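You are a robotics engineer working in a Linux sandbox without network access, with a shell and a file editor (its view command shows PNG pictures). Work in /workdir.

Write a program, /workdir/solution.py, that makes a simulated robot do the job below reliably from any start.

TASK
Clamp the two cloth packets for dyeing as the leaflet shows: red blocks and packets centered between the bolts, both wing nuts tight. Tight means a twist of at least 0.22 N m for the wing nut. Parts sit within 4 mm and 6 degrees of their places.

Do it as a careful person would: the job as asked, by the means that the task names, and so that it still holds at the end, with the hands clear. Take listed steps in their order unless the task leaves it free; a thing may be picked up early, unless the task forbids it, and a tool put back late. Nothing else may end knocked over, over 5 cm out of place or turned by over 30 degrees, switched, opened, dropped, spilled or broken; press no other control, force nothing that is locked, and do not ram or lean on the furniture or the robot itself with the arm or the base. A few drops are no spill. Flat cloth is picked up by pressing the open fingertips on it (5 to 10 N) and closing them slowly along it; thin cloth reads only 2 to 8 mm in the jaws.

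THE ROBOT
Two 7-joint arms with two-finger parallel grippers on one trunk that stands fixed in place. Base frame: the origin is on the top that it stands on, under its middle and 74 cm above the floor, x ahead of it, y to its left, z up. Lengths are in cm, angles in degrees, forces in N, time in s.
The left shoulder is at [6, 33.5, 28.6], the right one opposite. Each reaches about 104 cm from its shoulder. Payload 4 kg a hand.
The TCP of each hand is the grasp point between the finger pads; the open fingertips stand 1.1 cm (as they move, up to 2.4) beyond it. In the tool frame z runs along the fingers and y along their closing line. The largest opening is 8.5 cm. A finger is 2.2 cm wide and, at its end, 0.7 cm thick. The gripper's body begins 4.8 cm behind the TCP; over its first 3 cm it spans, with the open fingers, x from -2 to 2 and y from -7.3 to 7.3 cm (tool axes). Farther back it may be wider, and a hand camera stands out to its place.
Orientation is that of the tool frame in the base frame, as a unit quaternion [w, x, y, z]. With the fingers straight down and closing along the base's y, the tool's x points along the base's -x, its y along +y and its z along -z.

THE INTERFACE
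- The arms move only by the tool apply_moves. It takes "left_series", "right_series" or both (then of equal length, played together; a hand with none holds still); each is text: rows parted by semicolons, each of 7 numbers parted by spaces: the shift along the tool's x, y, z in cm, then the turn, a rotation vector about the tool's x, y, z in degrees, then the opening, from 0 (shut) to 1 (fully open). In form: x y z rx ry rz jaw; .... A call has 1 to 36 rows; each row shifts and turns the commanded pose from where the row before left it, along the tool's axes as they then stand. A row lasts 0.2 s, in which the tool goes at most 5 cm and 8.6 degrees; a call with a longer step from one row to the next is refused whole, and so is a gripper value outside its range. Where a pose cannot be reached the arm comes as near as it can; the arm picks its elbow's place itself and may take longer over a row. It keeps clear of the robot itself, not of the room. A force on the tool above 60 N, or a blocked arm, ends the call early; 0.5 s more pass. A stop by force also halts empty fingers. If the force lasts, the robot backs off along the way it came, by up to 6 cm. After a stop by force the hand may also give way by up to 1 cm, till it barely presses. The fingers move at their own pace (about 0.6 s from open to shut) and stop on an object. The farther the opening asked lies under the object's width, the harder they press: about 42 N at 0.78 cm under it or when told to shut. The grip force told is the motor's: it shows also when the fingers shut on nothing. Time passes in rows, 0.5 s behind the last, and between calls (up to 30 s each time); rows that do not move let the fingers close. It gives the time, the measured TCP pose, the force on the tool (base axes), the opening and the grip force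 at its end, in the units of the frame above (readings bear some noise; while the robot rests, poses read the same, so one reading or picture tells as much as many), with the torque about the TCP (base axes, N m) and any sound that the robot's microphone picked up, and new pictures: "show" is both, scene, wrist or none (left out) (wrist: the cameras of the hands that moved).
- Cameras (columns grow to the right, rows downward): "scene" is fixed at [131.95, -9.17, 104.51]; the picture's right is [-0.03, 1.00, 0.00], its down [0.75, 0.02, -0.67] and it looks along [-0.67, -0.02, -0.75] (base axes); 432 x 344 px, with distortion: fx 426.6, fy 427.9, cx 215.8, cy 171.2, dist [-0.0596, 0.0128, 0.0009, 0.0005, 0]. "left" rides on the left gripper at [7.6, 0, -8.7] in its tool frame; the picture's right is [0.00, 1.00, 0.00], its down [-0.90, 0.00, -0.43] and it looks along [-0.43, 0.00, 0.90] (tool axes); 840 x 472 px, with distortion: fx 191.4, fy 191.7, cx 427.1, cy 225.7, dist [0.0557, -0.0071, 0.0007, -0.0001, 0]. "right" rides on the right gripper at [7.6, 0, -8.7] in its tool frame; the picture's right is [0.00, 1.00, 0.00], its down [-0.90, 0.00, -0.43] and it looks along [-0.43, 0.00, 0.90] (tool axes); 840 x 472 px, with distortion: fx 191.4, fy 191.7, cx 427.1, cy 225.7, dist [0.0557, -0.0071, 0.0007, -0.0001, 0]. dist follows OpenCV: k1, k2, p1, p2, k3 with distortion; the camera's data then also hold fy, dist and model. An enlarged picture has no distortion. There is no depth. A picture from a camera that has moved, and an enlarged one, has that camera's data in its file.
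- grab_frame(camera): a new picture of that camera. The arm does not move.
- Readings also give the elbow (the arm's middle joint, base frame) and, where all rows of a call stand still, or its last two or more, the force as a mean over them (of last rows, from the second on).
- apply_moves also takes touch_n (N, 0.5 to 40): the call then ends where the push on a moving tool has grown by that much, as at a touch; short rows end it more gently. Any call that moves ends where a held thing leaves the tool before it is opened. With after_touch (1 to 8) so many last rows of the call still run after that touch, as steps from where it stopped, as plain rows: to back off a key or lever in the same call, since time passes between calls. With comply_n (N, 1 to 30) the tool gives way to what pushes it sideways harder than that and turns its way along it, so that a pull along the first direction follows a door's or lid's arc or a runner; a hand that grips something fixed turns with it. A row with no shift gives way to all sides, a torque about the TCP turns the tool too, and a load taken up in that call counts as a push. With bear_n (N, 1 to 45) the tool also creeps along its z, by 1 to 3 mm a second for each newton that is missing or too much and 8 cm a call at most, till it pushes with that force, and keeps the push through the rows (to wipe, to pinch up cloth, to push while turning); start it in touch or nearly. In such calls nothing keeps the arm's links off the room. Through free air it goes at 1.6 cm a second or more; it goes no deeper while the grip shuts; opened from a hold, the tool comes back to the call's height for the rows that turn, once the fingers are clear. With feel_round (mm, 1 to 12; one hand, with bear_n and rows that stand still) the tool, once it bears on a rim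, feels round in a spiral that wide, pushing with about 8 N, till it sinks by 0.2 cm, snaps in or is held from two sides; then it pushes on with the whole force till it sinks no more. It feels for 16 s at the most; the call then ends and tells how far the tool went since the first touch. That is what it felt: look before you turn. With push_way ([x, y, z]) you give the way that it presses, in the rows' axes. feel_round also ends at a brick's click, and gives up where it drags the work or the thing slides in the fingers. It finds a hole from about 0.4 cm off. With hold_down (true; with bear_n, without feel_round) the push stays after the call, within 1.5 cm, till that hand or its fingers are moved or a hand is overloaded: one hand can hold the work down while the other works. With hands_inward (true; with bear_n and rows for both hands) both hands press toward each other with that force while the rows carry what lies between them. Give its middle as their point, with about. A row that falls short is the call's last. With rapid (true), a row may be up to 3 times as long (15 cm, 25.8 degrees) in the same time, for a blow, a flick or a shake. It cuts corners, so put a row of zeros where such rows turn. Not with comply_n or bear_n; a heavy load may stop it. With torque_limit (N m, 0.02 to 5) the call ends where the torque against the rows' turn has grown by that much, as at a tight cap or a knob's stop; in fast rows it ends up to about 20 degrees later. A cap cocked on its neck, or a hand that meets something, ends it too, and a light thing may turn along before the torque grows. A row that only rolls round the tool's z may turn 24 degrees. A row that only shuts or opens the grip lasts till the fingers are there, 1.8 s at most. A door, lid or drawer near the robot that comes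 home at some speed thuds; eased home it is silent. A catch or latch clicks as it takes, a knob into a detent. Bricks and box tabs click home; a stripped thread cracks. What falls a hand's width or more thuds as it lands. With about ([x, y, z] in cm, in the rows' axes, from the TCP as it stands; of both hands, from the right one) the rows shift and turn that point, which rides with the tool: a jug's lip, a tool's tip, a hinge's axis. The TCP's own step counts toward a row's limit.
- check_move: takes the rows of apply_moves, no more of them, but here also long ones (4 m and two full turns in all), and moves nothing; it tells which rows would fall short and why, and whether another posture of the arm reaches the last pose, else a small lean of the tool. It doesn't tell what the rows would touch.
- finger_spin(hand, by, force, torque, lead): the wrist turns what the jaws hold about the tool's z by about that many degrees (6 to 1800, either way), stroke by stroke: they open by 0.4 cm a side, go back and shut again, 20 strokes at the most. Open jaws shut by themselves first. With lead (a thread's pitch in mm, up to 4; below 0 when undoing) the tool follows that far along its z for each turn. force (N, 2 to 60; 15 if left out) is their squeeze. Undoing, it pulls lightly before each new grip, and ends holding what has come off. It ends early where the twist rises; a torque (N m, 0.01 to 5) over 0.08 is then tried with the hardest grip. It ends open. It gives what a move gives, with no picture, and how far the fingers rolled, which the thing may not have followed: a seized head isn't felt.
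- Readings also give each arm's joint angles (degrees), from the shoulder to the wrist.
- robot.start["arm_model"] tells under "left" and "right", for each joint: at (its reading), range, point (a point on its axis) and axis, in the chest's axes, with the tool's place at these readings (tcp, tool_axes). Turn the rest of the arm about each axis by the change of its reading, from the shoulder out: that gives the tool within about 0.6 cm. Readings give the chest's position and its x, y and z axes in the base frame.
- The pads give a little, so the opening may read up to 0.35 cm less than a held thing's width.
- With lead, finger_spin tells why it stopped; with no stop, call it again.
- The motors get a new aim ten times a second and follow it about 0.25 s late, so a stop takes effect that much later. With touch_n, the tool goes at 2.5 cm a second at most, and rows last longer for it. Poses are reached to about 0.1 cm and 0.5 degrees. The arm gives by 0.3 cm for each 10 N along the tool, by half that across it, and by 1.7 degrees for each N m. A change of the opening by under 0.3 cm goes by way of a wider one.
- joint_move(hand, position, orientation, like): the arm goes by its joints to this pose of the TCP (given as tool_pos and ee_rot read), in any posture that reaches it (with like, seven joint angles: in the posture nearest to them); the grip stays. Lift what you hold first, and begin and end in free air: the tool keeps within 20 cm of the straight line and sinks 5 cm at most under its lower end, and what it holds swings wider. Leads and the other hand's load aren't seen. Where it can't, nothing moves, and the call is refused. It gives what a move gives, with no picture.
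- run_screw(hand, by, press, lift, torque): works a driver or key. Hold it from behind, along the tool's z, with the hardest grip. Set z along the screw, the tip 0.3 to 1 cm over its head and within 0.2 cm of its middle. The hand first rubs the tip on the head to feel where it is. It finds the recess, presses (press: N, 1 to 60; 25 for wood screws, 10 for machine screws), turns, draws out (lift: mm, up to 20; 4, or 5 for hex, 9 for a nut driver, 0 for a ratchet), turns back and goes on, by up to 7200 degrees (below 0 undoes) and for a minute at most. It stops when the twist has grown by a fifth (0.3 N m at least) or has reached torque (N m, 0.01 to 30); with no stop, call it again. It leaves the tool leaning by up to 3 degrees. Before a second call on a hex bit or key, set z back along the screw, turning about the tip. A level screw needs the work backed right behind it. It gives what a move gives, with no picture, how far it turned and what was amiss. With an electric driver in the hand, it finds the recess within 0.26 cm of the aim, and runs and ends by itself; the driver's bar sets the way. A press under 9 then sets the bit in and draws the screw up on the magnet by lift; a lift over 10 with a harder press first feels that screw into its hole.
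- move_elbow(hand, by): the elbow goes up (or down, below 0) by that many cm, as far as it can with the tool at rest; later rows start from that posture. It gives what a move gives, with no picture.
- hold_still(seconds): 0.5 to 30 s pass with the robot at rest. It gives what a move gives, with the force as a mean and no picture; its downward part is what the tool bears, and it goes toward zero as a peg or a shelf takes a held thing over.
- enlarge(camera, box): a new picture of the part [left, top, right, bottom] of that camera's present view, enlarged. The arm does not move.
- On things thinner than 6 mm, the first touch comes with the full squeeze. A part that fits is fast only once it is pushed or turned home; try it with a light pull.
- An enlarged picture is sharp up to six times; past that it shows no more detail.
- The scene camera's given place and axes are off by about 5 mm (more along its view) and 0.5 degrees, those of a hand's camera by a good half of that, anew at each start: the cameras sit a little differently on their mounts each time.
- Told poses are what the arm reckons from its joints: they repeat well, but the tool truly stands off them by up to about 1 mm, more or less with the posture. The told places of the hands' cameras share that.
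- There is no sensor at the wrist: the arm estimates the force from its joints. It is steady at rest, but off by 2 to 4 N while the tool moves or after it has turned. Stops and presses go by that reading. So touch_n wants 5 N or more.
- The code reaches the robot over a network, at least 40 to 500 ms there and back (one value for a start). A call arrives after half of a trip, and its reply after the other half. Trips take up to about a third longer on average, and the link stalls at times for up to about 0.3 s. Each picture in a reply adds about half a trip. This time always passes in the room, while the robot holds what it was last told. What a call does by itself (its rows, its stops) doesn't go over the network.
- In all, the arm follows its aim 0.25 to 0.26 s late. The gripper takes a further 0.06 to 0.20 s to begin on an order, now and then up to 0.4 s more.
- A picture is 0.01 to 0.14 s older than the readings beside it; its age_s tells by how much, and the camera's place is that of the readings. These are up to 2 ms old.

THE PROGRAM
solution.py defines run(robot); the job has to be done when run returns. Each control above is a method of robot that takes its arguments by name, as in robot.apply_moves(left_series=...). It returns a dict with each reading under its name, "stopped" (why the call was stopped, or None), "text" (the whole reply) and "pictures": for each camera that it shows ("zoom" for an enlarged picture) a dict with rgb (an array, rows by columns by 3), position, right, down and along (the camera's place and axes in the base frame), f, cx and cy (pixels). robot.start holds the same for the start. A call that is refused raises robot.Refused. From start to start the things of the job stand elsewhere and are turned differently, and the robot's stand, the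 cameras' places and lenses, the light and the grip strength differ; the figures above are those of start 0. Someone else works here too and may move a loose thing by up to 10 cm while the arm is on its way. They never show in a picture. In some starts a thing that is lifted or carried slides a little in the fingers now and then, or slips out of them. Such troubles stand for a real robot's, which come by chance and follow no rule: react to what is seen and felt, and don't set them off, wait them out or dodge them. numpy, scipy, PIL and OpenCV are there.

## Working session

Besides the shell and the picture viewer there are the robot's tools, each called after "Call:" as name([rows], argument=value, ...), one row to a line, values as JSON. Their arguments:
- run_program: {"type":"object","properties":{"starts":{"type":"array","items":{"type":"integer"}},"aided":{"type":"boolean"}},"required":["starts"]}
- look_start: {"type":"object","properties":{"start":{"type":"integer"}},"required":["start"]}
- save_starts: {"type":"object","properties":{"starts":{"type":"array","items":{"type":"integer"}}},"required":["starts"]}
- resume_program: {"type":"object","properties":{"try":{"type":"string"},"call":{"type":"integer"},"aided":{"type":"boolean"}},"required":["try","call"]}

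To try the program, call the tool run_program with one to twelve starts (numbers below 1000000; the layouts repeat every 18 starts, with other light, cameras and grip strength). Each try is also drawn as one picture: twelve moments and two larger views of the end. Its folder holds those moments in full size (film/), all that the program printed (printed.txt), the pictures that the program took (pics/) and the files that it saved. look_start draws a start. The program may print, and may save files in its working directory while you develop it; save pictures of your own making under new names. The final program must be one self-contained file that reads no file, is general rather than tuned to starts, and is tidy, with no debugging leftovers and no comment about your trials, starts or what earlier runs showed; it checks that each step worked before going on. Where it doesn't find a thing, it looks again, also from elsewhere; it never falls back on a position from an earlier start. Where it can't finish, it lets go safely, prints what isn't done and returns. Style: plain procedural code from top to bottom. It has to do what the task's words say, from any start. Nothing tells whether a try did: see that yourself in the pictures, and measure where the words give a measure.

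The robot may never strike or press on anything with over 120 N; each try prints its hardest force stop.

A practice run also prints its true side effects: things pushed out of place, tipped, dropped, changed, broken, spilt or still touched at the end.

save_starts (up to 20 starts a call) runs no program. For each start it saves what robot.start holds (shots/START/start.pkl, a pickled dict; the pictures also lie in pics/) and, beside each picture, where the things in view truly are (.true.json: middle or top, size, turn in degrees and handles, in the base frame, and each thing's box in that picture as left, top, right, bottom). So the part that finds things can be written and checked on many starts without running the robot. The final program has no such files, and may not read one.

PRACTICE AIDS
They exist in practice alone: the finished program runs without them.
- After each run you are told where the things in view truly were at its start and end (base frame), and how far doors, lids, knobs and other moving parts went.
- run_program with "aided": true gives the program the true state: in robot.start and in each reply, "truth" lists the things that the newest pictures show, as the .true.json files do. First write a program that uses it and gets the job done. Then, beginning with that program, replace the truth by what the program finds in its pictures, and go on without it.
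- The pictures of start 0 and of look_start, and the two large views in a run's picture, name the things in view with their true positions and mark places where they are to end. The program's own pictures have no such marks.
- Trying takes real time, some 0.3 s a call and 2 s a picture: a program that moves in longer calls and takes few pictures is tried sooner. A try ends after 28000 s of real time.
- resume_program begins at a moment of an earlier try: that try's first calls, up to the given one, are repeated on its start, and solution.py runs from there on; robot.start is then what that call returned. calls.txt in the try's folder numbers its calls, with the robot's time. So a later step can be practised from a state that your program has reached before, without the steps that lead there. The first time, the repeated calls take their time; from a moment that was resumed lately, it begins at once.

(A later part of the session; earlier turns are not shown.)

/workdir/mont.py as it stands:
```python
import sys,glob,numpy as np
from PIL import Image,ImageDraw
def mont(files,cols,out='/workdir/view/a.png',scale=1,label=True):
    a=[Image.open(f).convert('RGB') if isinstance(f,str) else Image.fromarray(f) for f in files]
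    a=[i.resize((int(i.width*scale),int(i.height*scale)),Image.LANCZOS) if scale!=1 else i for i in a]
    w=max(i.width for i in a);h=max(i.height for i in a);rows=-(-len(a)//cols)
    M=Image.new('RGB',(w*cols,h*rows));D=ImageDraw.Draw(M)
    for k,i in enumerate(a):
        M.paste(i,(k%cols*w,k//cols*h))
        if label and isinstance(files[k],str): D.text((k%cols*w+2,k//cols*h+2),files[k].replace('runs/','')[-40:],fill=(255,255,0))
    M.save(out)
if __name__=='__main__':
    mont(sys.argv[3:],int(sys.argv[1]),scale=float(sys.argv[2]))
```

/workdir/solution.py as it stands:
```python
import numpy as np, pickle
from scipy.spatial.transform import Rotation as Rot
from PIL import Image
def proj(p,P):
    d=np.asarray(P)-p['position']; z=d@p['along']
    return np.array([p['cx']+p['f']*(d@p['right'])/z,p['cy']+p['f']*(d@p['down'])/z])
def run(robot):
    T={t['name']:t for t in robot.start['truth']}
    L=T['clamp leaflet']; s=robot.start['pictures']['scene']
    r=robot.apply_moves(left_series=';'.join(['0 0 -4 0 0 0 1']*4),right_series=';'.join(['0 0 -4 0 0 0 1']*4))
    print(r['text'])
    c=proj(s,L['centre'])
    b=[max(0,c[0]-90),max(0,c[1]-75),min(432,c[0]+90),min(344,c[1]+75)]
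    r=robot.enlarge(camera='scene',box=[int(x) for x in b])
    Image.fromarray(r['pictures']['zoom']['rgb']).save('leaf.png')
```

View /workdir/view/a.png

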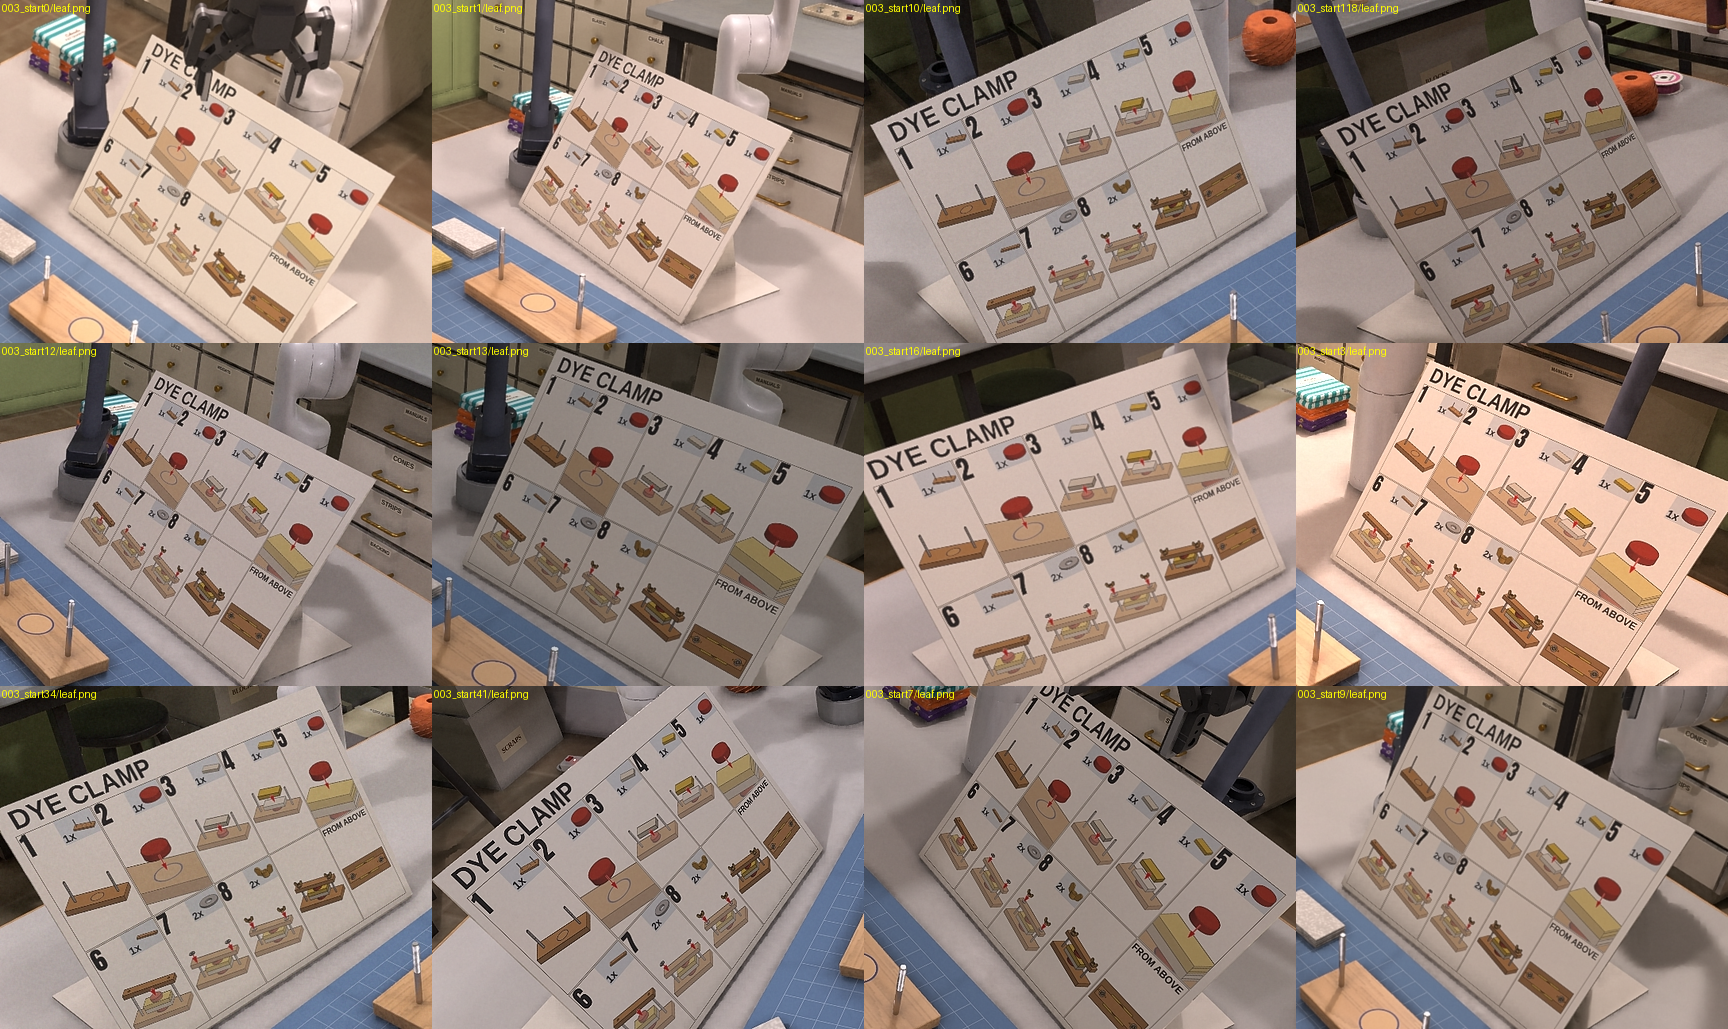

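```bash
cd /workdir; mkdir -p dev; cat > dev/base0.py <<'E'
import numpy as np, pickle, cv2
from scipy.spatial.transform import Rotation as Rot, Slerp
from PIL import Image
S={}
LOG=open('log.txt','w')
def log(*a):
    print(*a,file=LOG,flush=True)
def quat(q): return Rot.from_quat([q[1],q[2],q[3],q[0]]).as_matrix()
def down(psi):
    c,s=np.cos(np.radians(psi)),np.sin(np.radians(psi))
    return np.array([[c,s,0],[s,-c,0],[0,0,-1.]])
def note(r):
    S['r']=r
    if r.get('truth'): S['truth']=r['truth']
    return r
def pose(h): return np.array(S['r'][h+'_tool_pos']),quat(S['r'][h+'_ee_rot'])
def init(robot):
    S['robot']=robot;note(robot.start)
    for h in('left','right'):
        S[h]=dict(zip('pR',pose(h)));S[h]['jaw']=min(1,S['r'][h+'_grip_width']/8.5)
def heading(R): return np.degrees(np.arctan2(R[1,0],R[0,0]))
def wrap(a): return (a+180)%360-180
def outward(h,p): return np.degrees(np.arctan2(p[1]-(33.5 if h=='left' else -33.5),p[0]-6))
def rows_to(h,p0,R0,p,R,jaw,step=4.5,ang=8):
    a0=wrap(heading(R0)-outward(h,p0));a1=wrap(heading(R)-outward(h,p))
    d=a1-a0+wrap(outward(h,p)-outward(h,p0))
    L0=down(heading(R0)).T@R0;L1=down(heading(R)).T@R
    lv=Rot.from_matrix(L0.T@L1).as_rotvec()
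    n=max(1,int(np.ceil(max(np.linalg.norm(p-p0)/step,(abs(d)+np.degrees(np.linalg.norm(lv)))/ang))))
    out=[];pp,RR=p0,R0
    for k in range(1,n+1):
        t=k/n;pn=p0+(p-p0)*t;Rn=down(heading(R0)+d*t)@L0@Rot.from_rotvec(lv*t).as_matrix()
        out.append(list(RR.T@(pn-pp))+list(np.degrees(Rot.from_matrix(RR.T@Rn).as_rotvec()))+[jaw]);pp,RR=pn,Rn
    return out
def fmt(rows): return ';'.join(' '.join('%.4f'%v for v in r) for r in rows)
def go(h,p=None,R=None,jaw=None,step=4.5,ang=8,still=0,**kw):
    a=S[h];p=a['p'] if p is None else np.array(p,float);R=a['R'] if R is None else R;jaw=a['jaw'] if jaw is None else jaw
    rows=rows_to(h,a['p'],a['R'],p,R,jaw,step,ang)+[[0]*6+[jaw]]*still
    for i in range(0,len(rows),36):
        r=note(S['robot'].apply_moves(**{h+'_series':fmt(rows[i:i+36])},**kw))
        if r['stopped']: break
    mp,mR=pose(h)
    log('go',h,p.round(2),'->',mp,'dR',np.degrees(Rot.from_matrix(R.T@mR).as_rotvec()).round(2),'F',r[h+'_force'],'T',r[h+'_wrist_torque'],'w',r[h+'_grip_width'],r[h+'_gripper_force'],'J7',r[h+'_joint angles'][6],'t',r['t'],r['stopped'])
    a['jaw']=jaw
    if r['stopped'] or 'bear_n' in kw or 'comply_n' in kw: a['p'],a['R']=mp,mR;log(r['text'])
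    else: a['p'],a['R']=p,R
    return r
def proj(p,P):
    d=np.asarray(P)-p['position']; z=d@p['along']
    x=(d@p['right'])/z;y=(d@p['down'])/z
    if 'dist' in p:
        k1,k2,p1,p2,k3=p['dist'];r2=x*x+y*y;g=1+k1*r2+k2*r2*r2+k3*r2**3
        x,y=x*g+2*p1*x*y+p2*(r2+2*x*x),y*g+p1*(r2+2*y*y)+2*p2*x*y
    return np.stack([p['cx']+p['f']*x,p['cy']+p.get('fy',p['f'])*y],-1)
def save(name,p,h=None):
    Image.fromarray(p['rgb']).save(name+'.png')
    p=dict(p)
    if h: p['tool']=pose(h);p['width']=S['r'][h+'_grip_width']
    pickle.dump(p,open(name+'.pkl','wb'))
def snap(cam,name):
    r=S['robot'].grab_frame(camera=cam)
    if r.get('truth'): S['truth']=r['truth']
    p=r['pictures'][cam];save(name,p,cam if cam!='scene' else None);return p
def zoom(cam,box,name):
    r=S['robot'].enlarge(camera=cam,box=[int(round(b)) for b in box]);p=r['pictures']['zoom'];save(name,p,cam if cam!='scene' else None);log(name,r['text'],p['f'],p['cx'],p['cy'],p['rgb'].shape);return p
def zoom_at(cam,P,half,name):
    if cam=='scene': c=proj(S['robot'].start['pictures']['scene'],P);hw,hh=half*1.25,half
    else:
        p0=S['robot'].start['pictures'][cam];t0=np.array(S['robot'].start[cam+'_tool_pos']);R0=quat(S['robot'].start[cam+'_ee_rot'])
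        t,R=pose(cam);c=proj(p0,t0+R0@(R.T@(np.array(P)-t)));hw,hh=half*1.78,half
    W,H=(432,344) if cam=='scene' else (840,472)
    c=np.clip(c,[hw,hh],[W-hw,H-hh])
    return zoom(cam,[c[0]-hw,c[1]-hh,c[0]+hw,c[1]+hh],name)
def things(name): return [t for t in S['truth'] if t['name']==name]
E
cat > dev/e1.py <<'E'
def run(robot):
    init(robot);h='right'
    T=list(S['truth'])
    B=things('clamp base')[0];c=np.array(B['centre']);yaw=B['yaw']
    go('left',[40,35,32])
    go(h,[c[0],c[1],22],down(90))
    snap(h,'a0');zoom_at(h,[c[0],c[1],6],110,'a1')
    zoom_at('scene',[c[0],c[1],26],70,'s0')
    go(h,[c[0],c[1],22],down(0))
    snap(h,'a2');zoom_at(h,[c[0],c[1],6],110,'a3')
    zoom_at('scene',[c[0],c[1],26],70,'s1')
    go(h,[c[0],c[1],22],down(-90))
    snap(h,'a4');zoom_at(h,[c[0],c[1],6],110,'a5')
    zoom_at('scene',[c[0],c[1],26],70,'s2')
    go(h,[c[0]+8,c[1]-36,22],down(0))
    for w in (1,.7,.5,.3,.15,0):
        go(h,[c[0]+4,c[1]-37,5.0],jaw=w,still=4)
        go(h,[c[0]+4,c[1]-37,1.5],step=.15,touch_n=6)
        r=note(robot.hold_still(seconds=1));log('still',r[h+'_tool_pos'],r[h+'_force'],r[h+'_grip_width'])
        r=note(robot.apply_moves(right_series='0 0 -1 0 0 0 %f'%w));log('up1',r[h+'_tool_pos'],r[h+'_force'])
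        S[h]['p']=pose(h)[0]
        snap(h,'w%d'%(w*100))
E
cat dev/base0.py dev/e1.py > solution.py
```

```text
(no output)
```

Call:
run_program(starts=[11], aided=true)

```text
start 11: the program ran to its end; ended at 73 s after 45 calls; force stops 0; side effects: none; picture: runs/004_start11/film.png
truly, at the start (base frame, cm): resist block middle [58.5, -19.0, 1.8], turned 90.0 degrees; cloth packet middle [41.5, -23.0, 1.9], turned 93.0 degrees; cloth packet middle [50.0, -23.0, 1.9], turned 86.0 degrees; resist block middle [57.7, -28.9, 1.8], turned -40.0 degrees; clamp bar middle [62.2, 1.3, 1.9], turned -63.0 degrees; steel washer middle [58.5, 20.0, 2.0], turned 90.0 degrees; steel washer middle [50.5, 20.0, 2.0], turned 90.0 degrees; wing nut middle [58.5, 28.0, 2.2], turned 110.0 degrees; wing nut middle [50.5, 28.0, 2.2], turned 130.0 degrees; clamp base middle [46.5, 0.0, 6.4], turned 90.0 degrees; project board middle [50.5, 0.0, 1.0], turned 90.0 degrees; clamp leaflet middle [17.4, -5.1, 13.3], turned 94.0 degrees
truly, at the end (base frame, cm): resist block middle [58.5, -19.0, 1.8], turned 90.0 degrees; cloth packet middle [41.5, -23.0, 1.9], turned 93.0 degrees; cloth packet middle [50.0, -23.0, 1.9], turned 86.0 degrees; resist block middle [57.7, -28.9, 1.8], turned -40.0 degrees; clamp bar middle [62.2, 1.3, 1.9], turned -63.0 degrees; steel washer middle [58.5, 20.0, 2.0], turned 90.0 degrees; steel washer middle [50.5, 20.0, 2.0], turned 90.0 degrees; wing nut middle [58.5, 28.0, 2.2], turned 110.0 degrees; wing nut middle [50.5, 28.0, 2.2], turned 130.0 degrees; yellow t-shirt middle [32.7, 57.1, 3.2], its own corners (two of the hem, then the upper outer ends) [[40.6, 57.5, 0.1], [33.4, 56.7, 0.1], [27.8, 66.9, 0.1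], [38.2, 49.4, 0.1]], the middle of its top edge [24.3, 59.3, 0.5], 20% lying open; project board middle [50.5, 0.0, 1.0], turned 90.0 degrees; clamp base middle [46.5, 0.0, 6.4], turned 90.0 degrees
```

```bash
cd /workdir/runs/004_start11; grep -E '^(go|still|up1|a[0-9]|s[0-9])' log.txt; grep -A18 -m1 -i 'touch' log.txt; python3 ../../mont.py 2 1 a0.png a1.png a2.png a3.png s0.png s1.png
```

```text
go left [40. 35. 32.] -> [40.01 35.02 31.84] dR [ 0.23  0.   -0.23] F [0.6, 0.0, -1.8] T [-0.15, 0.1, -0.02] w 8.53 0.0 J7 -175.3 t 10.2 None
go right [46.5  0.  22. ] -> [ 4.653e+01 -1.000e-02  2.197e+01] dR [ 0.24 -0.08  0.32] F [0.9, 3.1, 0.6] T [-0.88, 0.2, -0.12] w 8.53 0.1 J7 44.0 t 13.2 None
a1 2.20 times; it has an f, cx and cy of its own 421.4 422.0 295.3 (475, 840, 3)
s0 2.42 times; it has an f, cx and cy of its own 914.1 298.2 355.6 (343, 432, 3)
go right [46.5  0.  22. ] -> [4.650e+01 1.000e-02 2.201e+01] dR [0.23 0.   0.  ] F [0.1, 3.4, 1.8] T [-0.93, 0.27, -0.26] w 8.53 0.0 J7 -36.1 t 17.1 None
a3 2.20 times; it has an f, cx and cy of its own 421.4 422.0 295.3 (475, 840, 3)
s1 2.42 times; it has an f, cx and cy of its own 914.1 298.2 355.6 (343, 432, 3)
go right [46.5  0.  22. ] -> [ 4.649e+01 -4.000e-02  2.200e+01] dR [0.16 0.   0.16] F [0.8, 4.4, 2.2] T [-0.94, 0.39, -0.18] w 8.53 0.0 J7 -116.0 t 21.1 None
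a5 2.20 times; it has an f, cx and cy of its own 421.4 422.0 295.3 (475, 840, 3)
s2 2.42 times; it has an f, cx and cy of its own 914.1 298.2 355.6 (343, 432, 3)
go right [ 54.5 -36.   22. ] -> [ 54.5  -36.08  21.98] dR [ 0.11 -0.23  0.  ] F [0.9, 5.2, 2.8] T [-1.42, 0.38, -0.28] w 8.53 0.1 J7 8.7 t 25.1 None
go right [ 50.5 -37.    5. ] -> [ 50.49 -37.04   5.02] dR [ 0.   -0.11  0.23] F [-0.4, 3.7, 3.5] T [-1.1, 0.25, -0.2] w 8.53 0.0 J7 14.0 t 27.3 None
go right [ 50.5 -37.    1.5] -> [ 50.56 -36.96   2.16] dR [ 0.   -0.11  0.11] F [-0.1, 0.3, -1.3] T [0.06, -0.07, 0.01] w 8.53 0.3 J7 14.4 t 32.4 stopped in row 23 (right hand): the force on the tool changed by as much as was asked; the commanded pose now lies on the row's line, as far along as the tool got
still [50.56, -36.96, 2.16] [0.0, 0.1, -1.5] 8.53
up1 [50.53, -37.0, 3.11] [-0.1, -0.3, -1.3]
go right [ 50.5 -37.    5. ] -> [ 50.46 -37.     4.97] dR [0.   0.   0.11] F [-0.4, 0.5, -3.9] T [-0.05, -0.21, 0.03] w 6.0 0.1 J7 13.7 t 36.7 None
go right [ 50.5 -37.    1.5] -> [ 50.49 -36.98   2.96] dR [0. 0. 0.] F [0.7, 0.9, 4.4] T [-0.05, 0.19, 0.01] w 6.04 0.1 J7 14.1 t 40.5 stopped in row 16 (right hand): the force on the tool changed by as much as was asked; the commanded pose now lies on the row's line, as far along as the tool got
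still [50.49, -36.98, 2.96] [0.3, 1.1, 3.9] 6.04
up1 [50.44, -37.0, 3.95] [1.4, 1.1, 1.0]
go right [ 50.5 -37.    5. ] -> [ 50.55 -37.     4.97] dR [0.   0.   0.11] F [0.3, 0.0, 1.3] T [-0.05, 0.12, 0.01] w 4.2 0.2 J7 13.6 t 44.8 None
go right [ 50.5 -37.    1.5] -> [ 50.59 -36.99   3.29] dR [0.   0.   0.11] F [-0.1, -0.9, 2.7] T [0.23, 0.16, 0.05] w 4.24 0.1 J7 13.9 t 48.1 stopped in row 14 (right hand): the force on the tool changed by as much as was asked; the commanded pose now lies on the row's line, as far along as the tool got
still [50.6, -37.0, 3.29] [0.2, -0.9, 2.1] 4.24
up1 [50.54, -37.02, 4.26] [0.9, -0.1, -0.5]
go right [ 50.5 -37.    5. ] -> [ 50.49 -36.98   5.03] dR [0. 0. 0.] F [1.1, -0.6, 0.5] T [0.22, 0.18, -0.11] w 2.52 0.1 J7 13.5 t 52.5 None
go right [ 50.5 -37.    1.5] -> [ 50.55 -36.98   3.44] dR [0. 0. 0.] F [-0.3, 0.0, 3.2] T [-0.05, -0.1, 0.09] w 2.52 0.1 J7 13.8 t 55.5 stopped in row 12 (right hand): the force on the tool changed by as much as was asked; the commanded pose now lies on the row's line, as far along as the tool got
still [50.55, -36.98, 3.44] [0.1, 0.1, 3.0] 2.52
up1 [50.48, -36.98, 4.41] [-1.9, 0.2, -2.8]
go right [ 50.5 -37.    5. ] -> [ 50.49 -37.04   5.02] dR [0. 0. 0.] F [-0.7, 1.2, 0.7] T [-0.3, -0.08, 0.03] w 1.32 0.2 J7 13.5 t 59.9 None
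go right [ 50.5 -37.    1.5] -> [ 50.53 -36.98   3.48] dR [0. 0. 0.] F [-0.3, -1.5, 1.3] T [0.24, 0.03, 0.05] w 1.32 0.0 J7 13.7 t 63.1 stopped in row 13 (right hand): the force on the tool changed by as much as was asked; the commanded pose now lies on the row's line, as far along as the tool got
still [50.55, -36.98, 3.48] [-0.1, -1.4, 0.8] 1.32
up1 [50.5, -36.97, 4.51] [1.2, 0.0, -0.9]
go right [ 50.5 -37.    5. ] -> [ 50.54 -37.03   4.97] dR [0. 0. 0.] F [1.4, -0.2, -1.2] T [0.08, 0.26, 0.02] w 0.0 30.1 J7 13.4 t 67.4 None
go right [ 50.5 -37.    1.5] -> [ 50.56 -37.02   3.46] dR [-0.   -0.11  0.  ] F [-2.3, 1.1, 2.2] T [-0.17, -0.39, 0.11] w 0.0 30.9 J7 13.6 t 70.4 stopped in row 12 (right hand): the force on the tool changed by as much as was asked; the commanded pose now lies on the row's line, as far along as the tool got
still [50.59, -37.03, 3.46] [-1.7, 0.6, 1.7] 0.0
up1 [50.49, -37.02, 4.47] [0.7, -0.9, 0.6]
```

View /workdir/view/a.png

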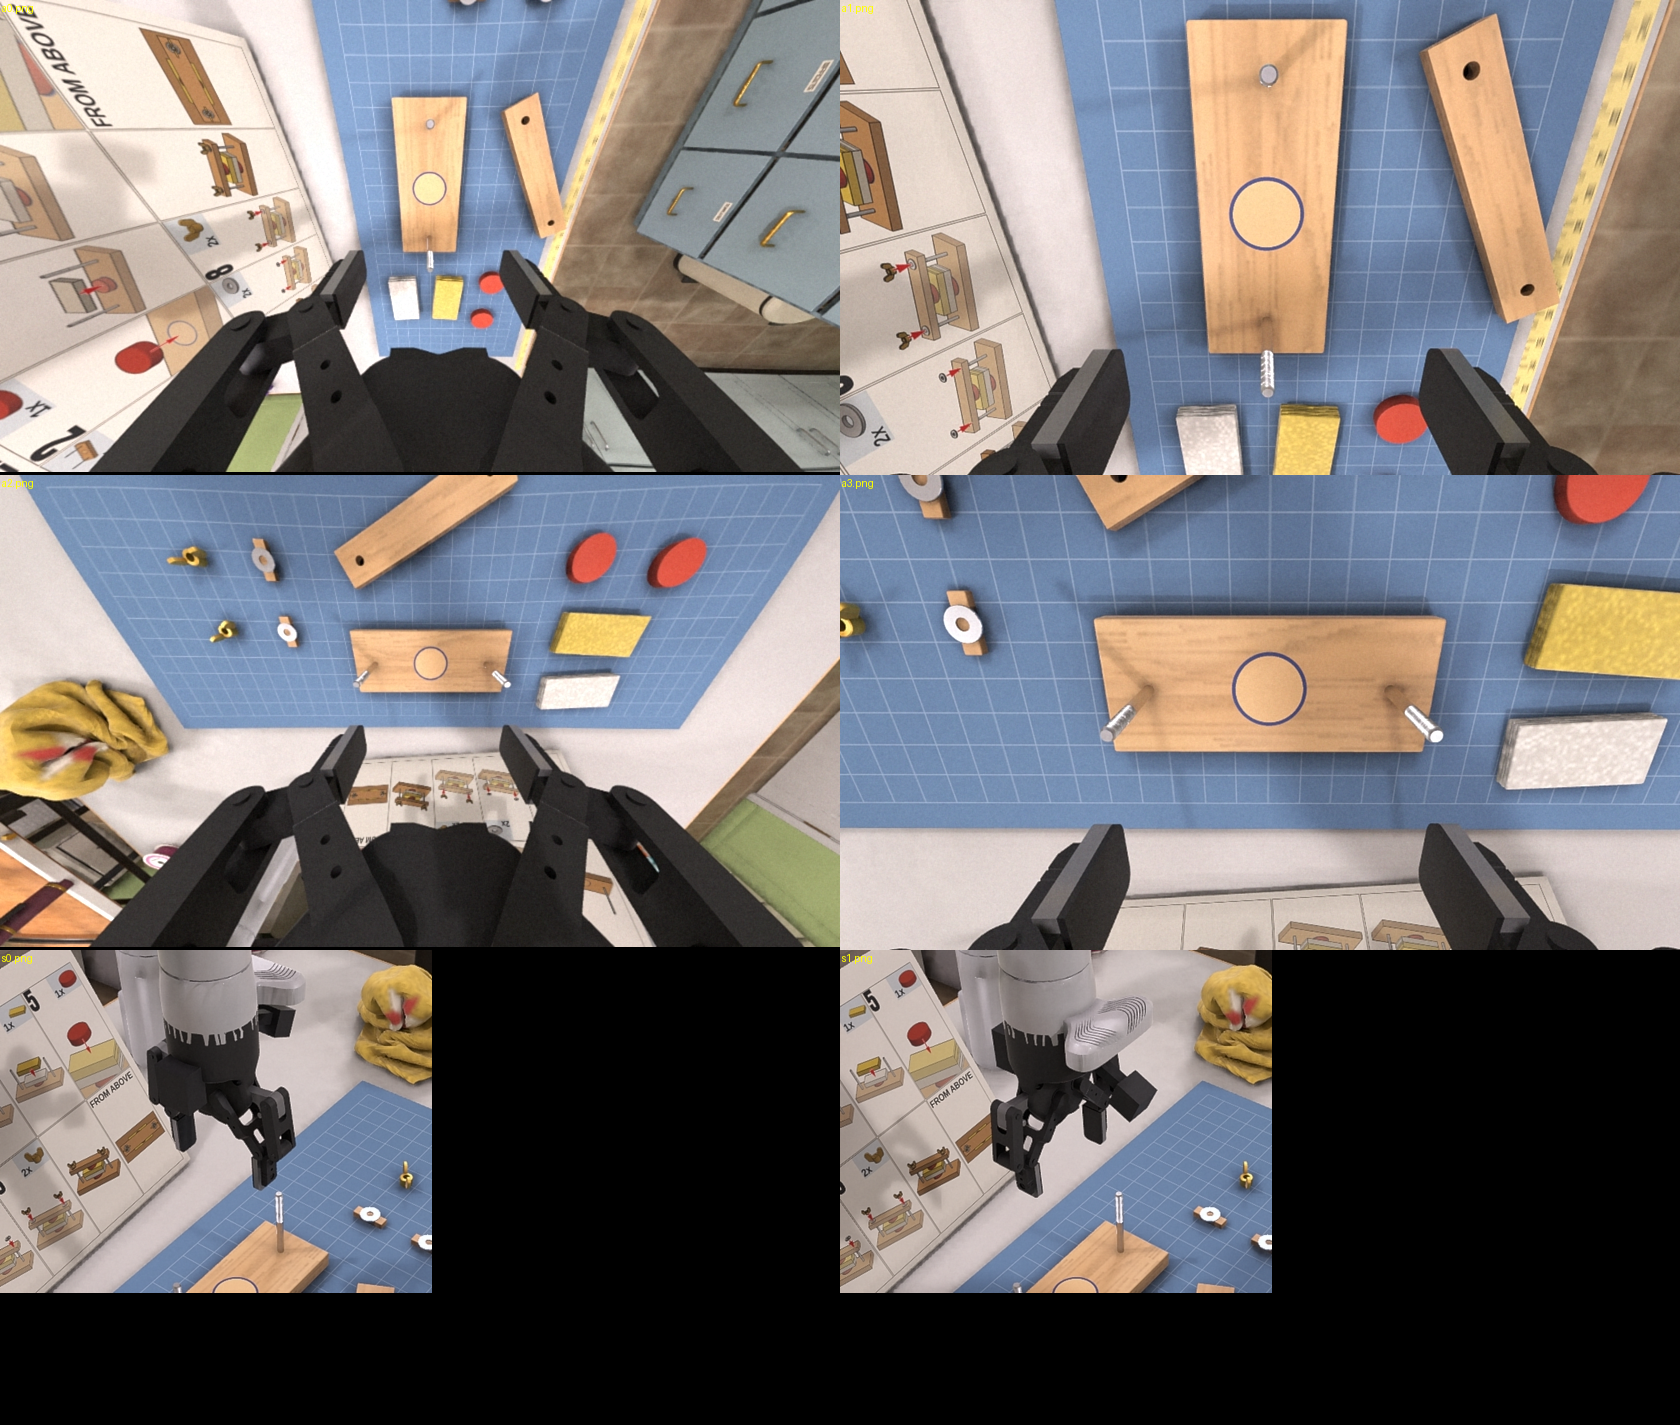

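```bash
cd /workdir; cat > dev/e2.py <<'E'
def cam_over(h,P,z,psi):
    R=down(psi);go(h,np.array([P[0],P[1],z])-R@np.array([7.6,0,-8.7]),R)
def run(robot):
    init(robot);h='left'
    T=list(S['truth'])
    B=things('clamp base')[0];c=np.array(B['centre']);yaw=B['yaw']
    W=things('steel washer');N=things('wing nut');bar=things('clamp bar')[0]
    go('right',[45,-35,30])
    go(h,[50,10,30],down(-60))
    cam_over(h,W[0]['centre'],15,-30);zoom_at(h,W[0]['centre'],42,'washer_top')
    go(h,np.array(W[0]['centre'])+[0,0,4.],down(0));zoom_at(h,W[0]['centre'],42,'washer_obl')
    go(h,S[h]['p']+[0,0,3.])
    cam_over(h,N[0]['centre'],15,-30);zoom_at(h,N[0]['centre'],42,'nut_top')
    go(h,np.array(N[0]['centre'])+[0,0,4.],down(20));zoom_at(h,N[0]['centre'],42,'nut_obl')
    go(h,S[h]['p']+[0,0,12.])
    a=np.radians(bar['yaw']);P=np.array(bar['centre'])+8.2*np.array([np.cos(a),np.sin(a),0])
    cam_over(h,P,25,0);zoom_at(h,P,42,'hole_top')
    b=c+[0,8,5.4]
    cam_over(h,b,24,0);zoom_at(h,b,42,'bolt_top')
    go(h,b+[0,0,4.],down(0));zoom_at(h,b-[0,0,1],42,'bolt_obl')
    for k,psi in enumerate((-120,-60,0,60)):
        go(h,[c[0],c[1],18],down(psi));zoom_at(h,[c[0],c[1],5],130,'cal%d'%k)
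E
cat dev/base0.py dev/e2.py > solution.py
```

```text
(no output)
```

Call:
run_program(starts=[11], aided=true)

```text
start 11: the program ran to its end; ended at 43 s after 27 calls; force stops 0; side effects: none; picture: runs/005_start11/film.png
truly, at the start (base frame, cm): resist block middle [58.5, -19.0, 1.8], turned 90.0 degrees; cloth packet middle [41.5, -23.0, 1.9], turned 93.0 degrees; cloth packet middle [50.0, -23.0, 1.9], turned 86.0 degrees; resist block middle [57.7, -28.9, 1.8], turned -40.0 degrees; clamp bar middle [62.2, 1.3, 1.9], turned -63.0 degrees; steel washer middle [58.5, 20.0, 2.0], turned 90.0 degrees; steel washer middle [50.5, 20.0, 2.0], turned 90.0 degrees; wing nut middle [58.5, 28.0, 2.2], turned 110.0 degrees; wing nut middle [50.5, 28.0, 2.2], turned 130.0 degrees; clamp base middle [46.5, 0.0, 6.4], turned 90.0 degrees; project board middle [50.5, 0.0, 1.0], turned 90.0 degrees; clamp leaflet middle [17.4, -5.1, 13.3], turned 94.0 degrees
truly, at the end (base frame, cm): resist block middle [58.5, -19.0, 1.8], turned 90.0 degrees; cloth packet middle [41.5, -23.0, 1.9], turned 93.0 degrees; cloth packet middle [50.0, -23.0, 1.9], turned 86.0 degrees; resist block middle [57.7, -28.9, 1.8], turned -40.0 degrees; clamp bar middle [62.2, 1.3, 1.9], turned -63.0 degrees; steel washer middle [58.5, 20.0, 2.0], turned 90.0 degrees; steel washer middle [50.5, 20.0, 2.0], turned 90.0 degrees; wing nut middle [58.5, 28.0, 2.2], turned 110.0 degrees; wing nut middle [50.5, 28.0, 2.2], turned 130.0 degrees; clamp base middle [46.5, 0.0, 6.4], turned 90.0 degrees; project board middle [50.5, 0.0, 1.0], turned 90.0 degrees; clamp leaflet middle [17.4, -5.1, 13.3], turned 94.0 degrees
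```

```bash
cd /workdir/runs/005_start11; grep -E '^(go)' log.txt | cut -c1-110; python3 ../../mont.py 2 0.9 washer_top.png washer_obl.png nut_top.png nut_obl.png bolt_top.png bolt_obl.png
```

```text
go right [ 45. -35.  30.] -> [ 45.   -35.01  30.05] dR [-0.11 -0.   -0.11] F [0.3, 2.3, 0.4] T [-0.38, 0.18, -
go left [50. 10. 30.] -> [49.95  9.92 30.07] dR [-0.26  0.02 -0.16] F [-4.3, 0.4, -4.5] T [0.31, -0.63, -0.29]
go left [51.92 23.8   6.3 ] -> [51.83 23.78  6.27] dR [-0.22  0.06  0.13] F [-6.0, -0.1, -5.2] T [0.29, -0.85,
go left [58.5 20.   6. ] -> [58.5  19.9   5.93] dR [ 0.   -0.23  0.  ] F [-5.4, 0.5, -4.1] T [0.4, -0.76, -0.2
go left [58.5 20.   9. ] -> [58.5  19.89  9.06] dR [-0.11 -0.11  0.23] F [-4.5, 1.1, -4.6] T [0.16, -0.74, -0.
go left [51.92 31.8   6.3 ] -> [51.89 31.77  6.23] dR [-0.05  0.25  0.38] F [-4.6, 1.3, -2.6] T [0.29, -0.53, 
go left [58.5 28.   6.2] -> [58.51 27.92  6.21] dR [-0.34 -0.06 -0.15] F [-5.1, 0.7, -3.0] T [0.19, -0.58, -0.
go left [58.5 28.  18.2] -> [58.49 27.93 18.24] dR [-0.27  0.19  0.08] F [-4.3, 0.2, -3.5] T [0.37, -0.61, -0.
go left [58.32 -6.01 16.3 ] -> [58.27 -6.11 16.32] dR [0.   0.11 0.23] F [-3.8, 1.3, -4.6] T [0.24, -0.53, -0.
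go left [38.9  8.  15.3] -> [38.82  7.89 15.35] dR [-0.46  0.34  0.11] F [-5.9, 0.4, -3.9] T [0.34, -0.84, -0.
go left [46.5  8.  15.8] -> [46.46  7.92 15.76] dR [-0.23 -0.11  0.11] F [-5.9, 0.8, -3.9] T [0.27, -0.88, -0.
go left [46.5  0.  18. ] -> [46.42 -0.06 18.06] dR [0.26 0.02 0.25] F [-2.3, 1.9, -3.0] T [-0.19, -0.36, -0.07
go left [46.5  0.  18. ] -> [46.41 -0.09 18.06] dR [0.  0.  0.1] F [-5.8, 0.6, -3.9] T [0.24, -0.81, -0.19] w 
go left [46.5  0.  18. ] -> [46.44 -0.12 17.98] dR [-0.34  0.    0.34] F [-4.7, 1.2, -4.6] T [0.22, -0.54, -0.
go left [46.5  0.  18. ] -> [46.49 -0.1  18.02] dR [ 0.06 -0.1  -0.1 ] F [-4.6, 1.6, -3.8] T [0.07, -0.67, -0.
```

View /workdir/view/a.png

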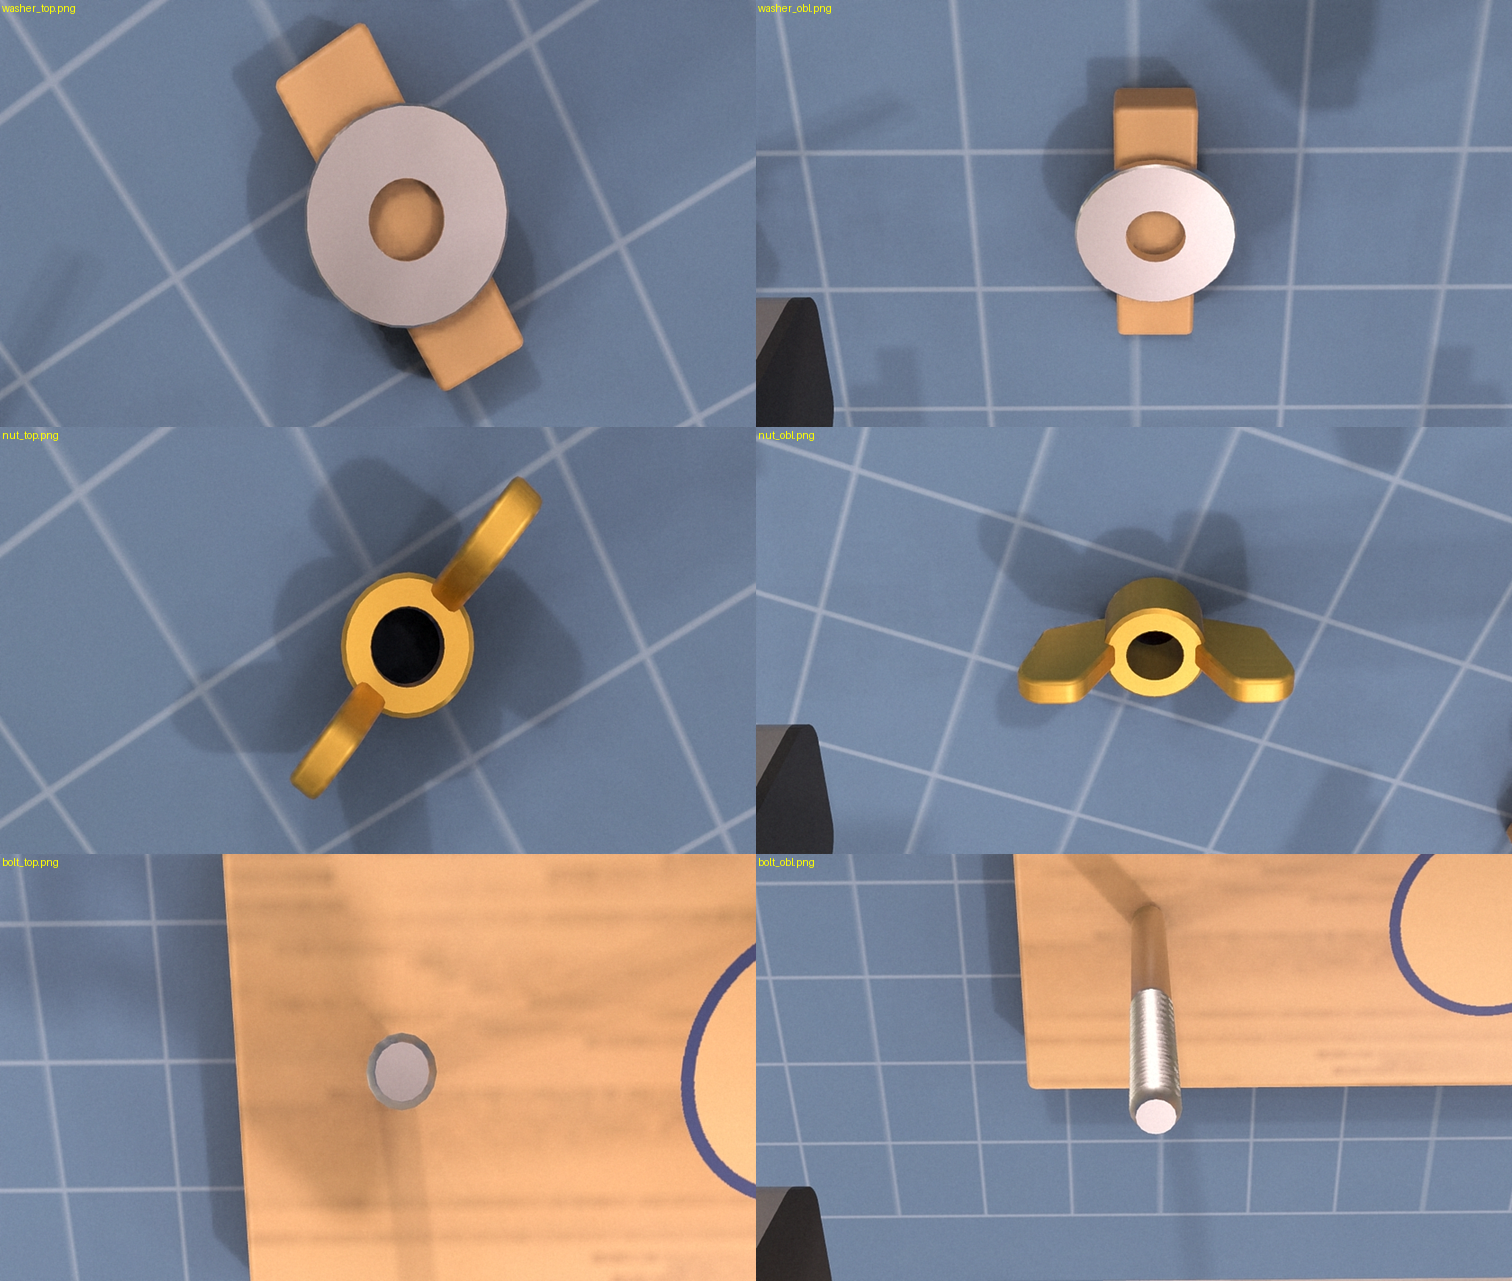

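```bash
cd /workdir; cat > t1.py <<'E'
import pickle,numpy as np,glob
from scipy.spatial.transform import Rotation as Rot
def quat(q): return Rot.from_quat([q[1],q[2],q[3],q[0]]).as_matrix()
for i in range(18):
    d=pickle.load(open(f'shots/{i}/start.pkl','rb'));s=''
    for h in('left','right'):
        p=d['pictures'][h];R=quat(d[h+'_ee_rot']);t=np.array(d[h+'_tool_pos'])
        s+=f"{(R.T@(p['position']-t)).round(2)} {(R.T@p['along']).round(3)} {p['f']} {p['cx']} {p['cy']} {p['dist'][:2]} {p['rgb'].shape[:2]}| " if h=='left' else f"{(R.T@(p['position']-t)).round(2)} {p['f']}"
    p=d['pictures']['scene']
    print(i,s,p['f'],p['rgb'].shape[:2],p['position'].round())
E
python3 t1.py; python3 -c "
import pickle,mont
mont.mont([pickle.load(open(f'shots/{i}/start.pkl','rb'))['pictures']['right' if i%2 else 'left']['rgb'] for i in (1,2,4,5,6,7,8,10,13,15,16,17)],3,scale=.62)"
```

```text
0 [ 7.55 -0.08 -8.73] [-0.428  0.     0.904] 191.4 427.1 225.7 [ 0.0557 -0.0071] (472, 840)| [ 7.78 -0.06 -8.6 ] 191.4 426.6 (344, 432) [132.  -9. 105.]
1 [ 7.71 -0.13 -8.75] [-0.43   0.001  0.903] 191.4 427.1 225.7 [ 0.0557 -0.0071] (472, 840)| [ 7.77  0.17 -8.61] 191.4 426.6 (344, 432) [161.   4.  77.]
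2 [ 7.75  0.06 -8.69] [-0.432  0.001  0.902] 191.4 427.1 225.7 [ 0.0557 -0.0071] (472, 840)| [ 7.5   0.05 -8.62] 191.4 389.6 (344, 432) [86. 64. 61.]
3 [ 7.75 -0.03 -8.74] [-0.429 -0.     0.903] 191.4 427.1 225.7 [ 0.0557 -0.0071] (472, 840)| [ 7.66  0.14 -8.6 ] 191.4 361.1 (344, 432) [96. 49. 66.]
4 [ 7.66 -0.08 -8.74] [-0.43   0.001  0.903] 191.4 427.1 225.7 [ 0.0557 -0.0071] (472, 840)| [ 7.73  0.05 -8.64] 191.4 347.7 (344, 432) [91. 60. 72.]
5 [ 7.76 -0.12 -8.76] [-0.432  0.     0.902] 191.4 427.1 225.7 [ 0.0557 -0.0071] (472, 840)| [ 7.7   0.19 -8.61] 191.4 404.9 (344, 432) [119. -17.  80.]
6 [ 7.55  0.08 -8.74] [-0.43  -0.002  0.903] 191.4 427.1 225.7 [ 0.0557 -0.0071] (472, 840)| [ 7.59 -0.12 -8.6 ] 191.4 387.5 (344, 432) [116.   3.  70.]
7 [ 7.58 -0.1  -8.76] [-0.432 -0.001  0.902] 191.4 427.1 225.7 [ 0.0557 -0.0071] (472, 840)| [ 7.77  0.01 -8.64] 191.4 346.0 (344, 432) [89. 44. 77.]
8 [ 7.75  0.01 -8.73] [-0.43  -0.001  0.903] 191.4 427.1 225.7 [ 0.0557 -0.0071] (472, 840)| [ 7.56  0.11 -8.61] 191.4 359.4 (344, 432) [ 77. -58.  82.]
9 [ 7.62  0.11 -8.73] [-0.43   0.     0.903] 191.4 427.1 225.7 [ 0.0557 -0.0071] (472, 840)| [ 7.49 -0.05 -8.61] 191.4 379.2 (344, 432) [119.   8.  79.]
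10 [ 7.5   0.07 -8.77] [-0.428  0.001  0.904] 191.4 427.1 225.7 [ 0.0557 -0.0071] (472, 840)| [ 7.63 -0.22 -8.62] 191.4 426.6 (344, 432) [109. -43.  83.]
11 [ 7.7  -0.08 -8.75] [-0.429 -0.002  0.903] 191.4 427.1 225.7 [ 0.0557 -0.0071] (472, 840)| [ 7.67  0.16 -8.62] 191.4 378.0 (344, 432) [ 92. -48.  76.]
12 [ 7.63 -0.13 -8.73] [-0.429  0.     0.903] 191.4 427.1 225.7 [ 0.0557 -0.0071] (472, 840)| [ 7.76  0.05 -8.62] 191.4 426.6 (344, 432) [151.  25.  78.]
13 [ 7.74  0.04 -8.74] [-0.431  0.001  0.902] 191.4 427.1 225.7 [ 0.0557 -0.0071] (472, 840)| [ 7.54  0.11 -8.64] 191.4 392.6 (344, 432) [122.   1.  65.]
14 [ 7.76 -0.08 -8.72] [-0.431  0.001  0.903] 191.4 427.1 225.7 [ 0.0557 -0.0071] (472, 840)| [ 7.63  0.17 -8.58] 191.4 426.6 (344, 432) [138.  23.  94.]
15 [ 7.48 -0.02 -8.79] [-0.429 -0.     0.903] 191.4 427.1 225.7 [ 0.0557 -0.0071] (472, 840)| [ 7.77 -0.17 -8.63] 191.4 352.3 (344, 432) [103.  48.  64.]
16 [ 7.7   0.15 -8.73] [-0.43  -0.     0.903] 191.4 427.1 225.7 [ 0.0557 -0.0071] (472, 840)| [ 7.46 -0.08 -8.61] 191.4 388.4 (344, 432) [132. -19.  65.]
17 [ 7.75  0.   -8.74] [-0.431  0.001  0.902] 191.4 427.1 225.7 [ 0.0557 -0.0071] (472, 840)| [ 7.54  0.1  -8.6 ] 191.4 368.7 (344, 432) [102.  26.  76.]
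```

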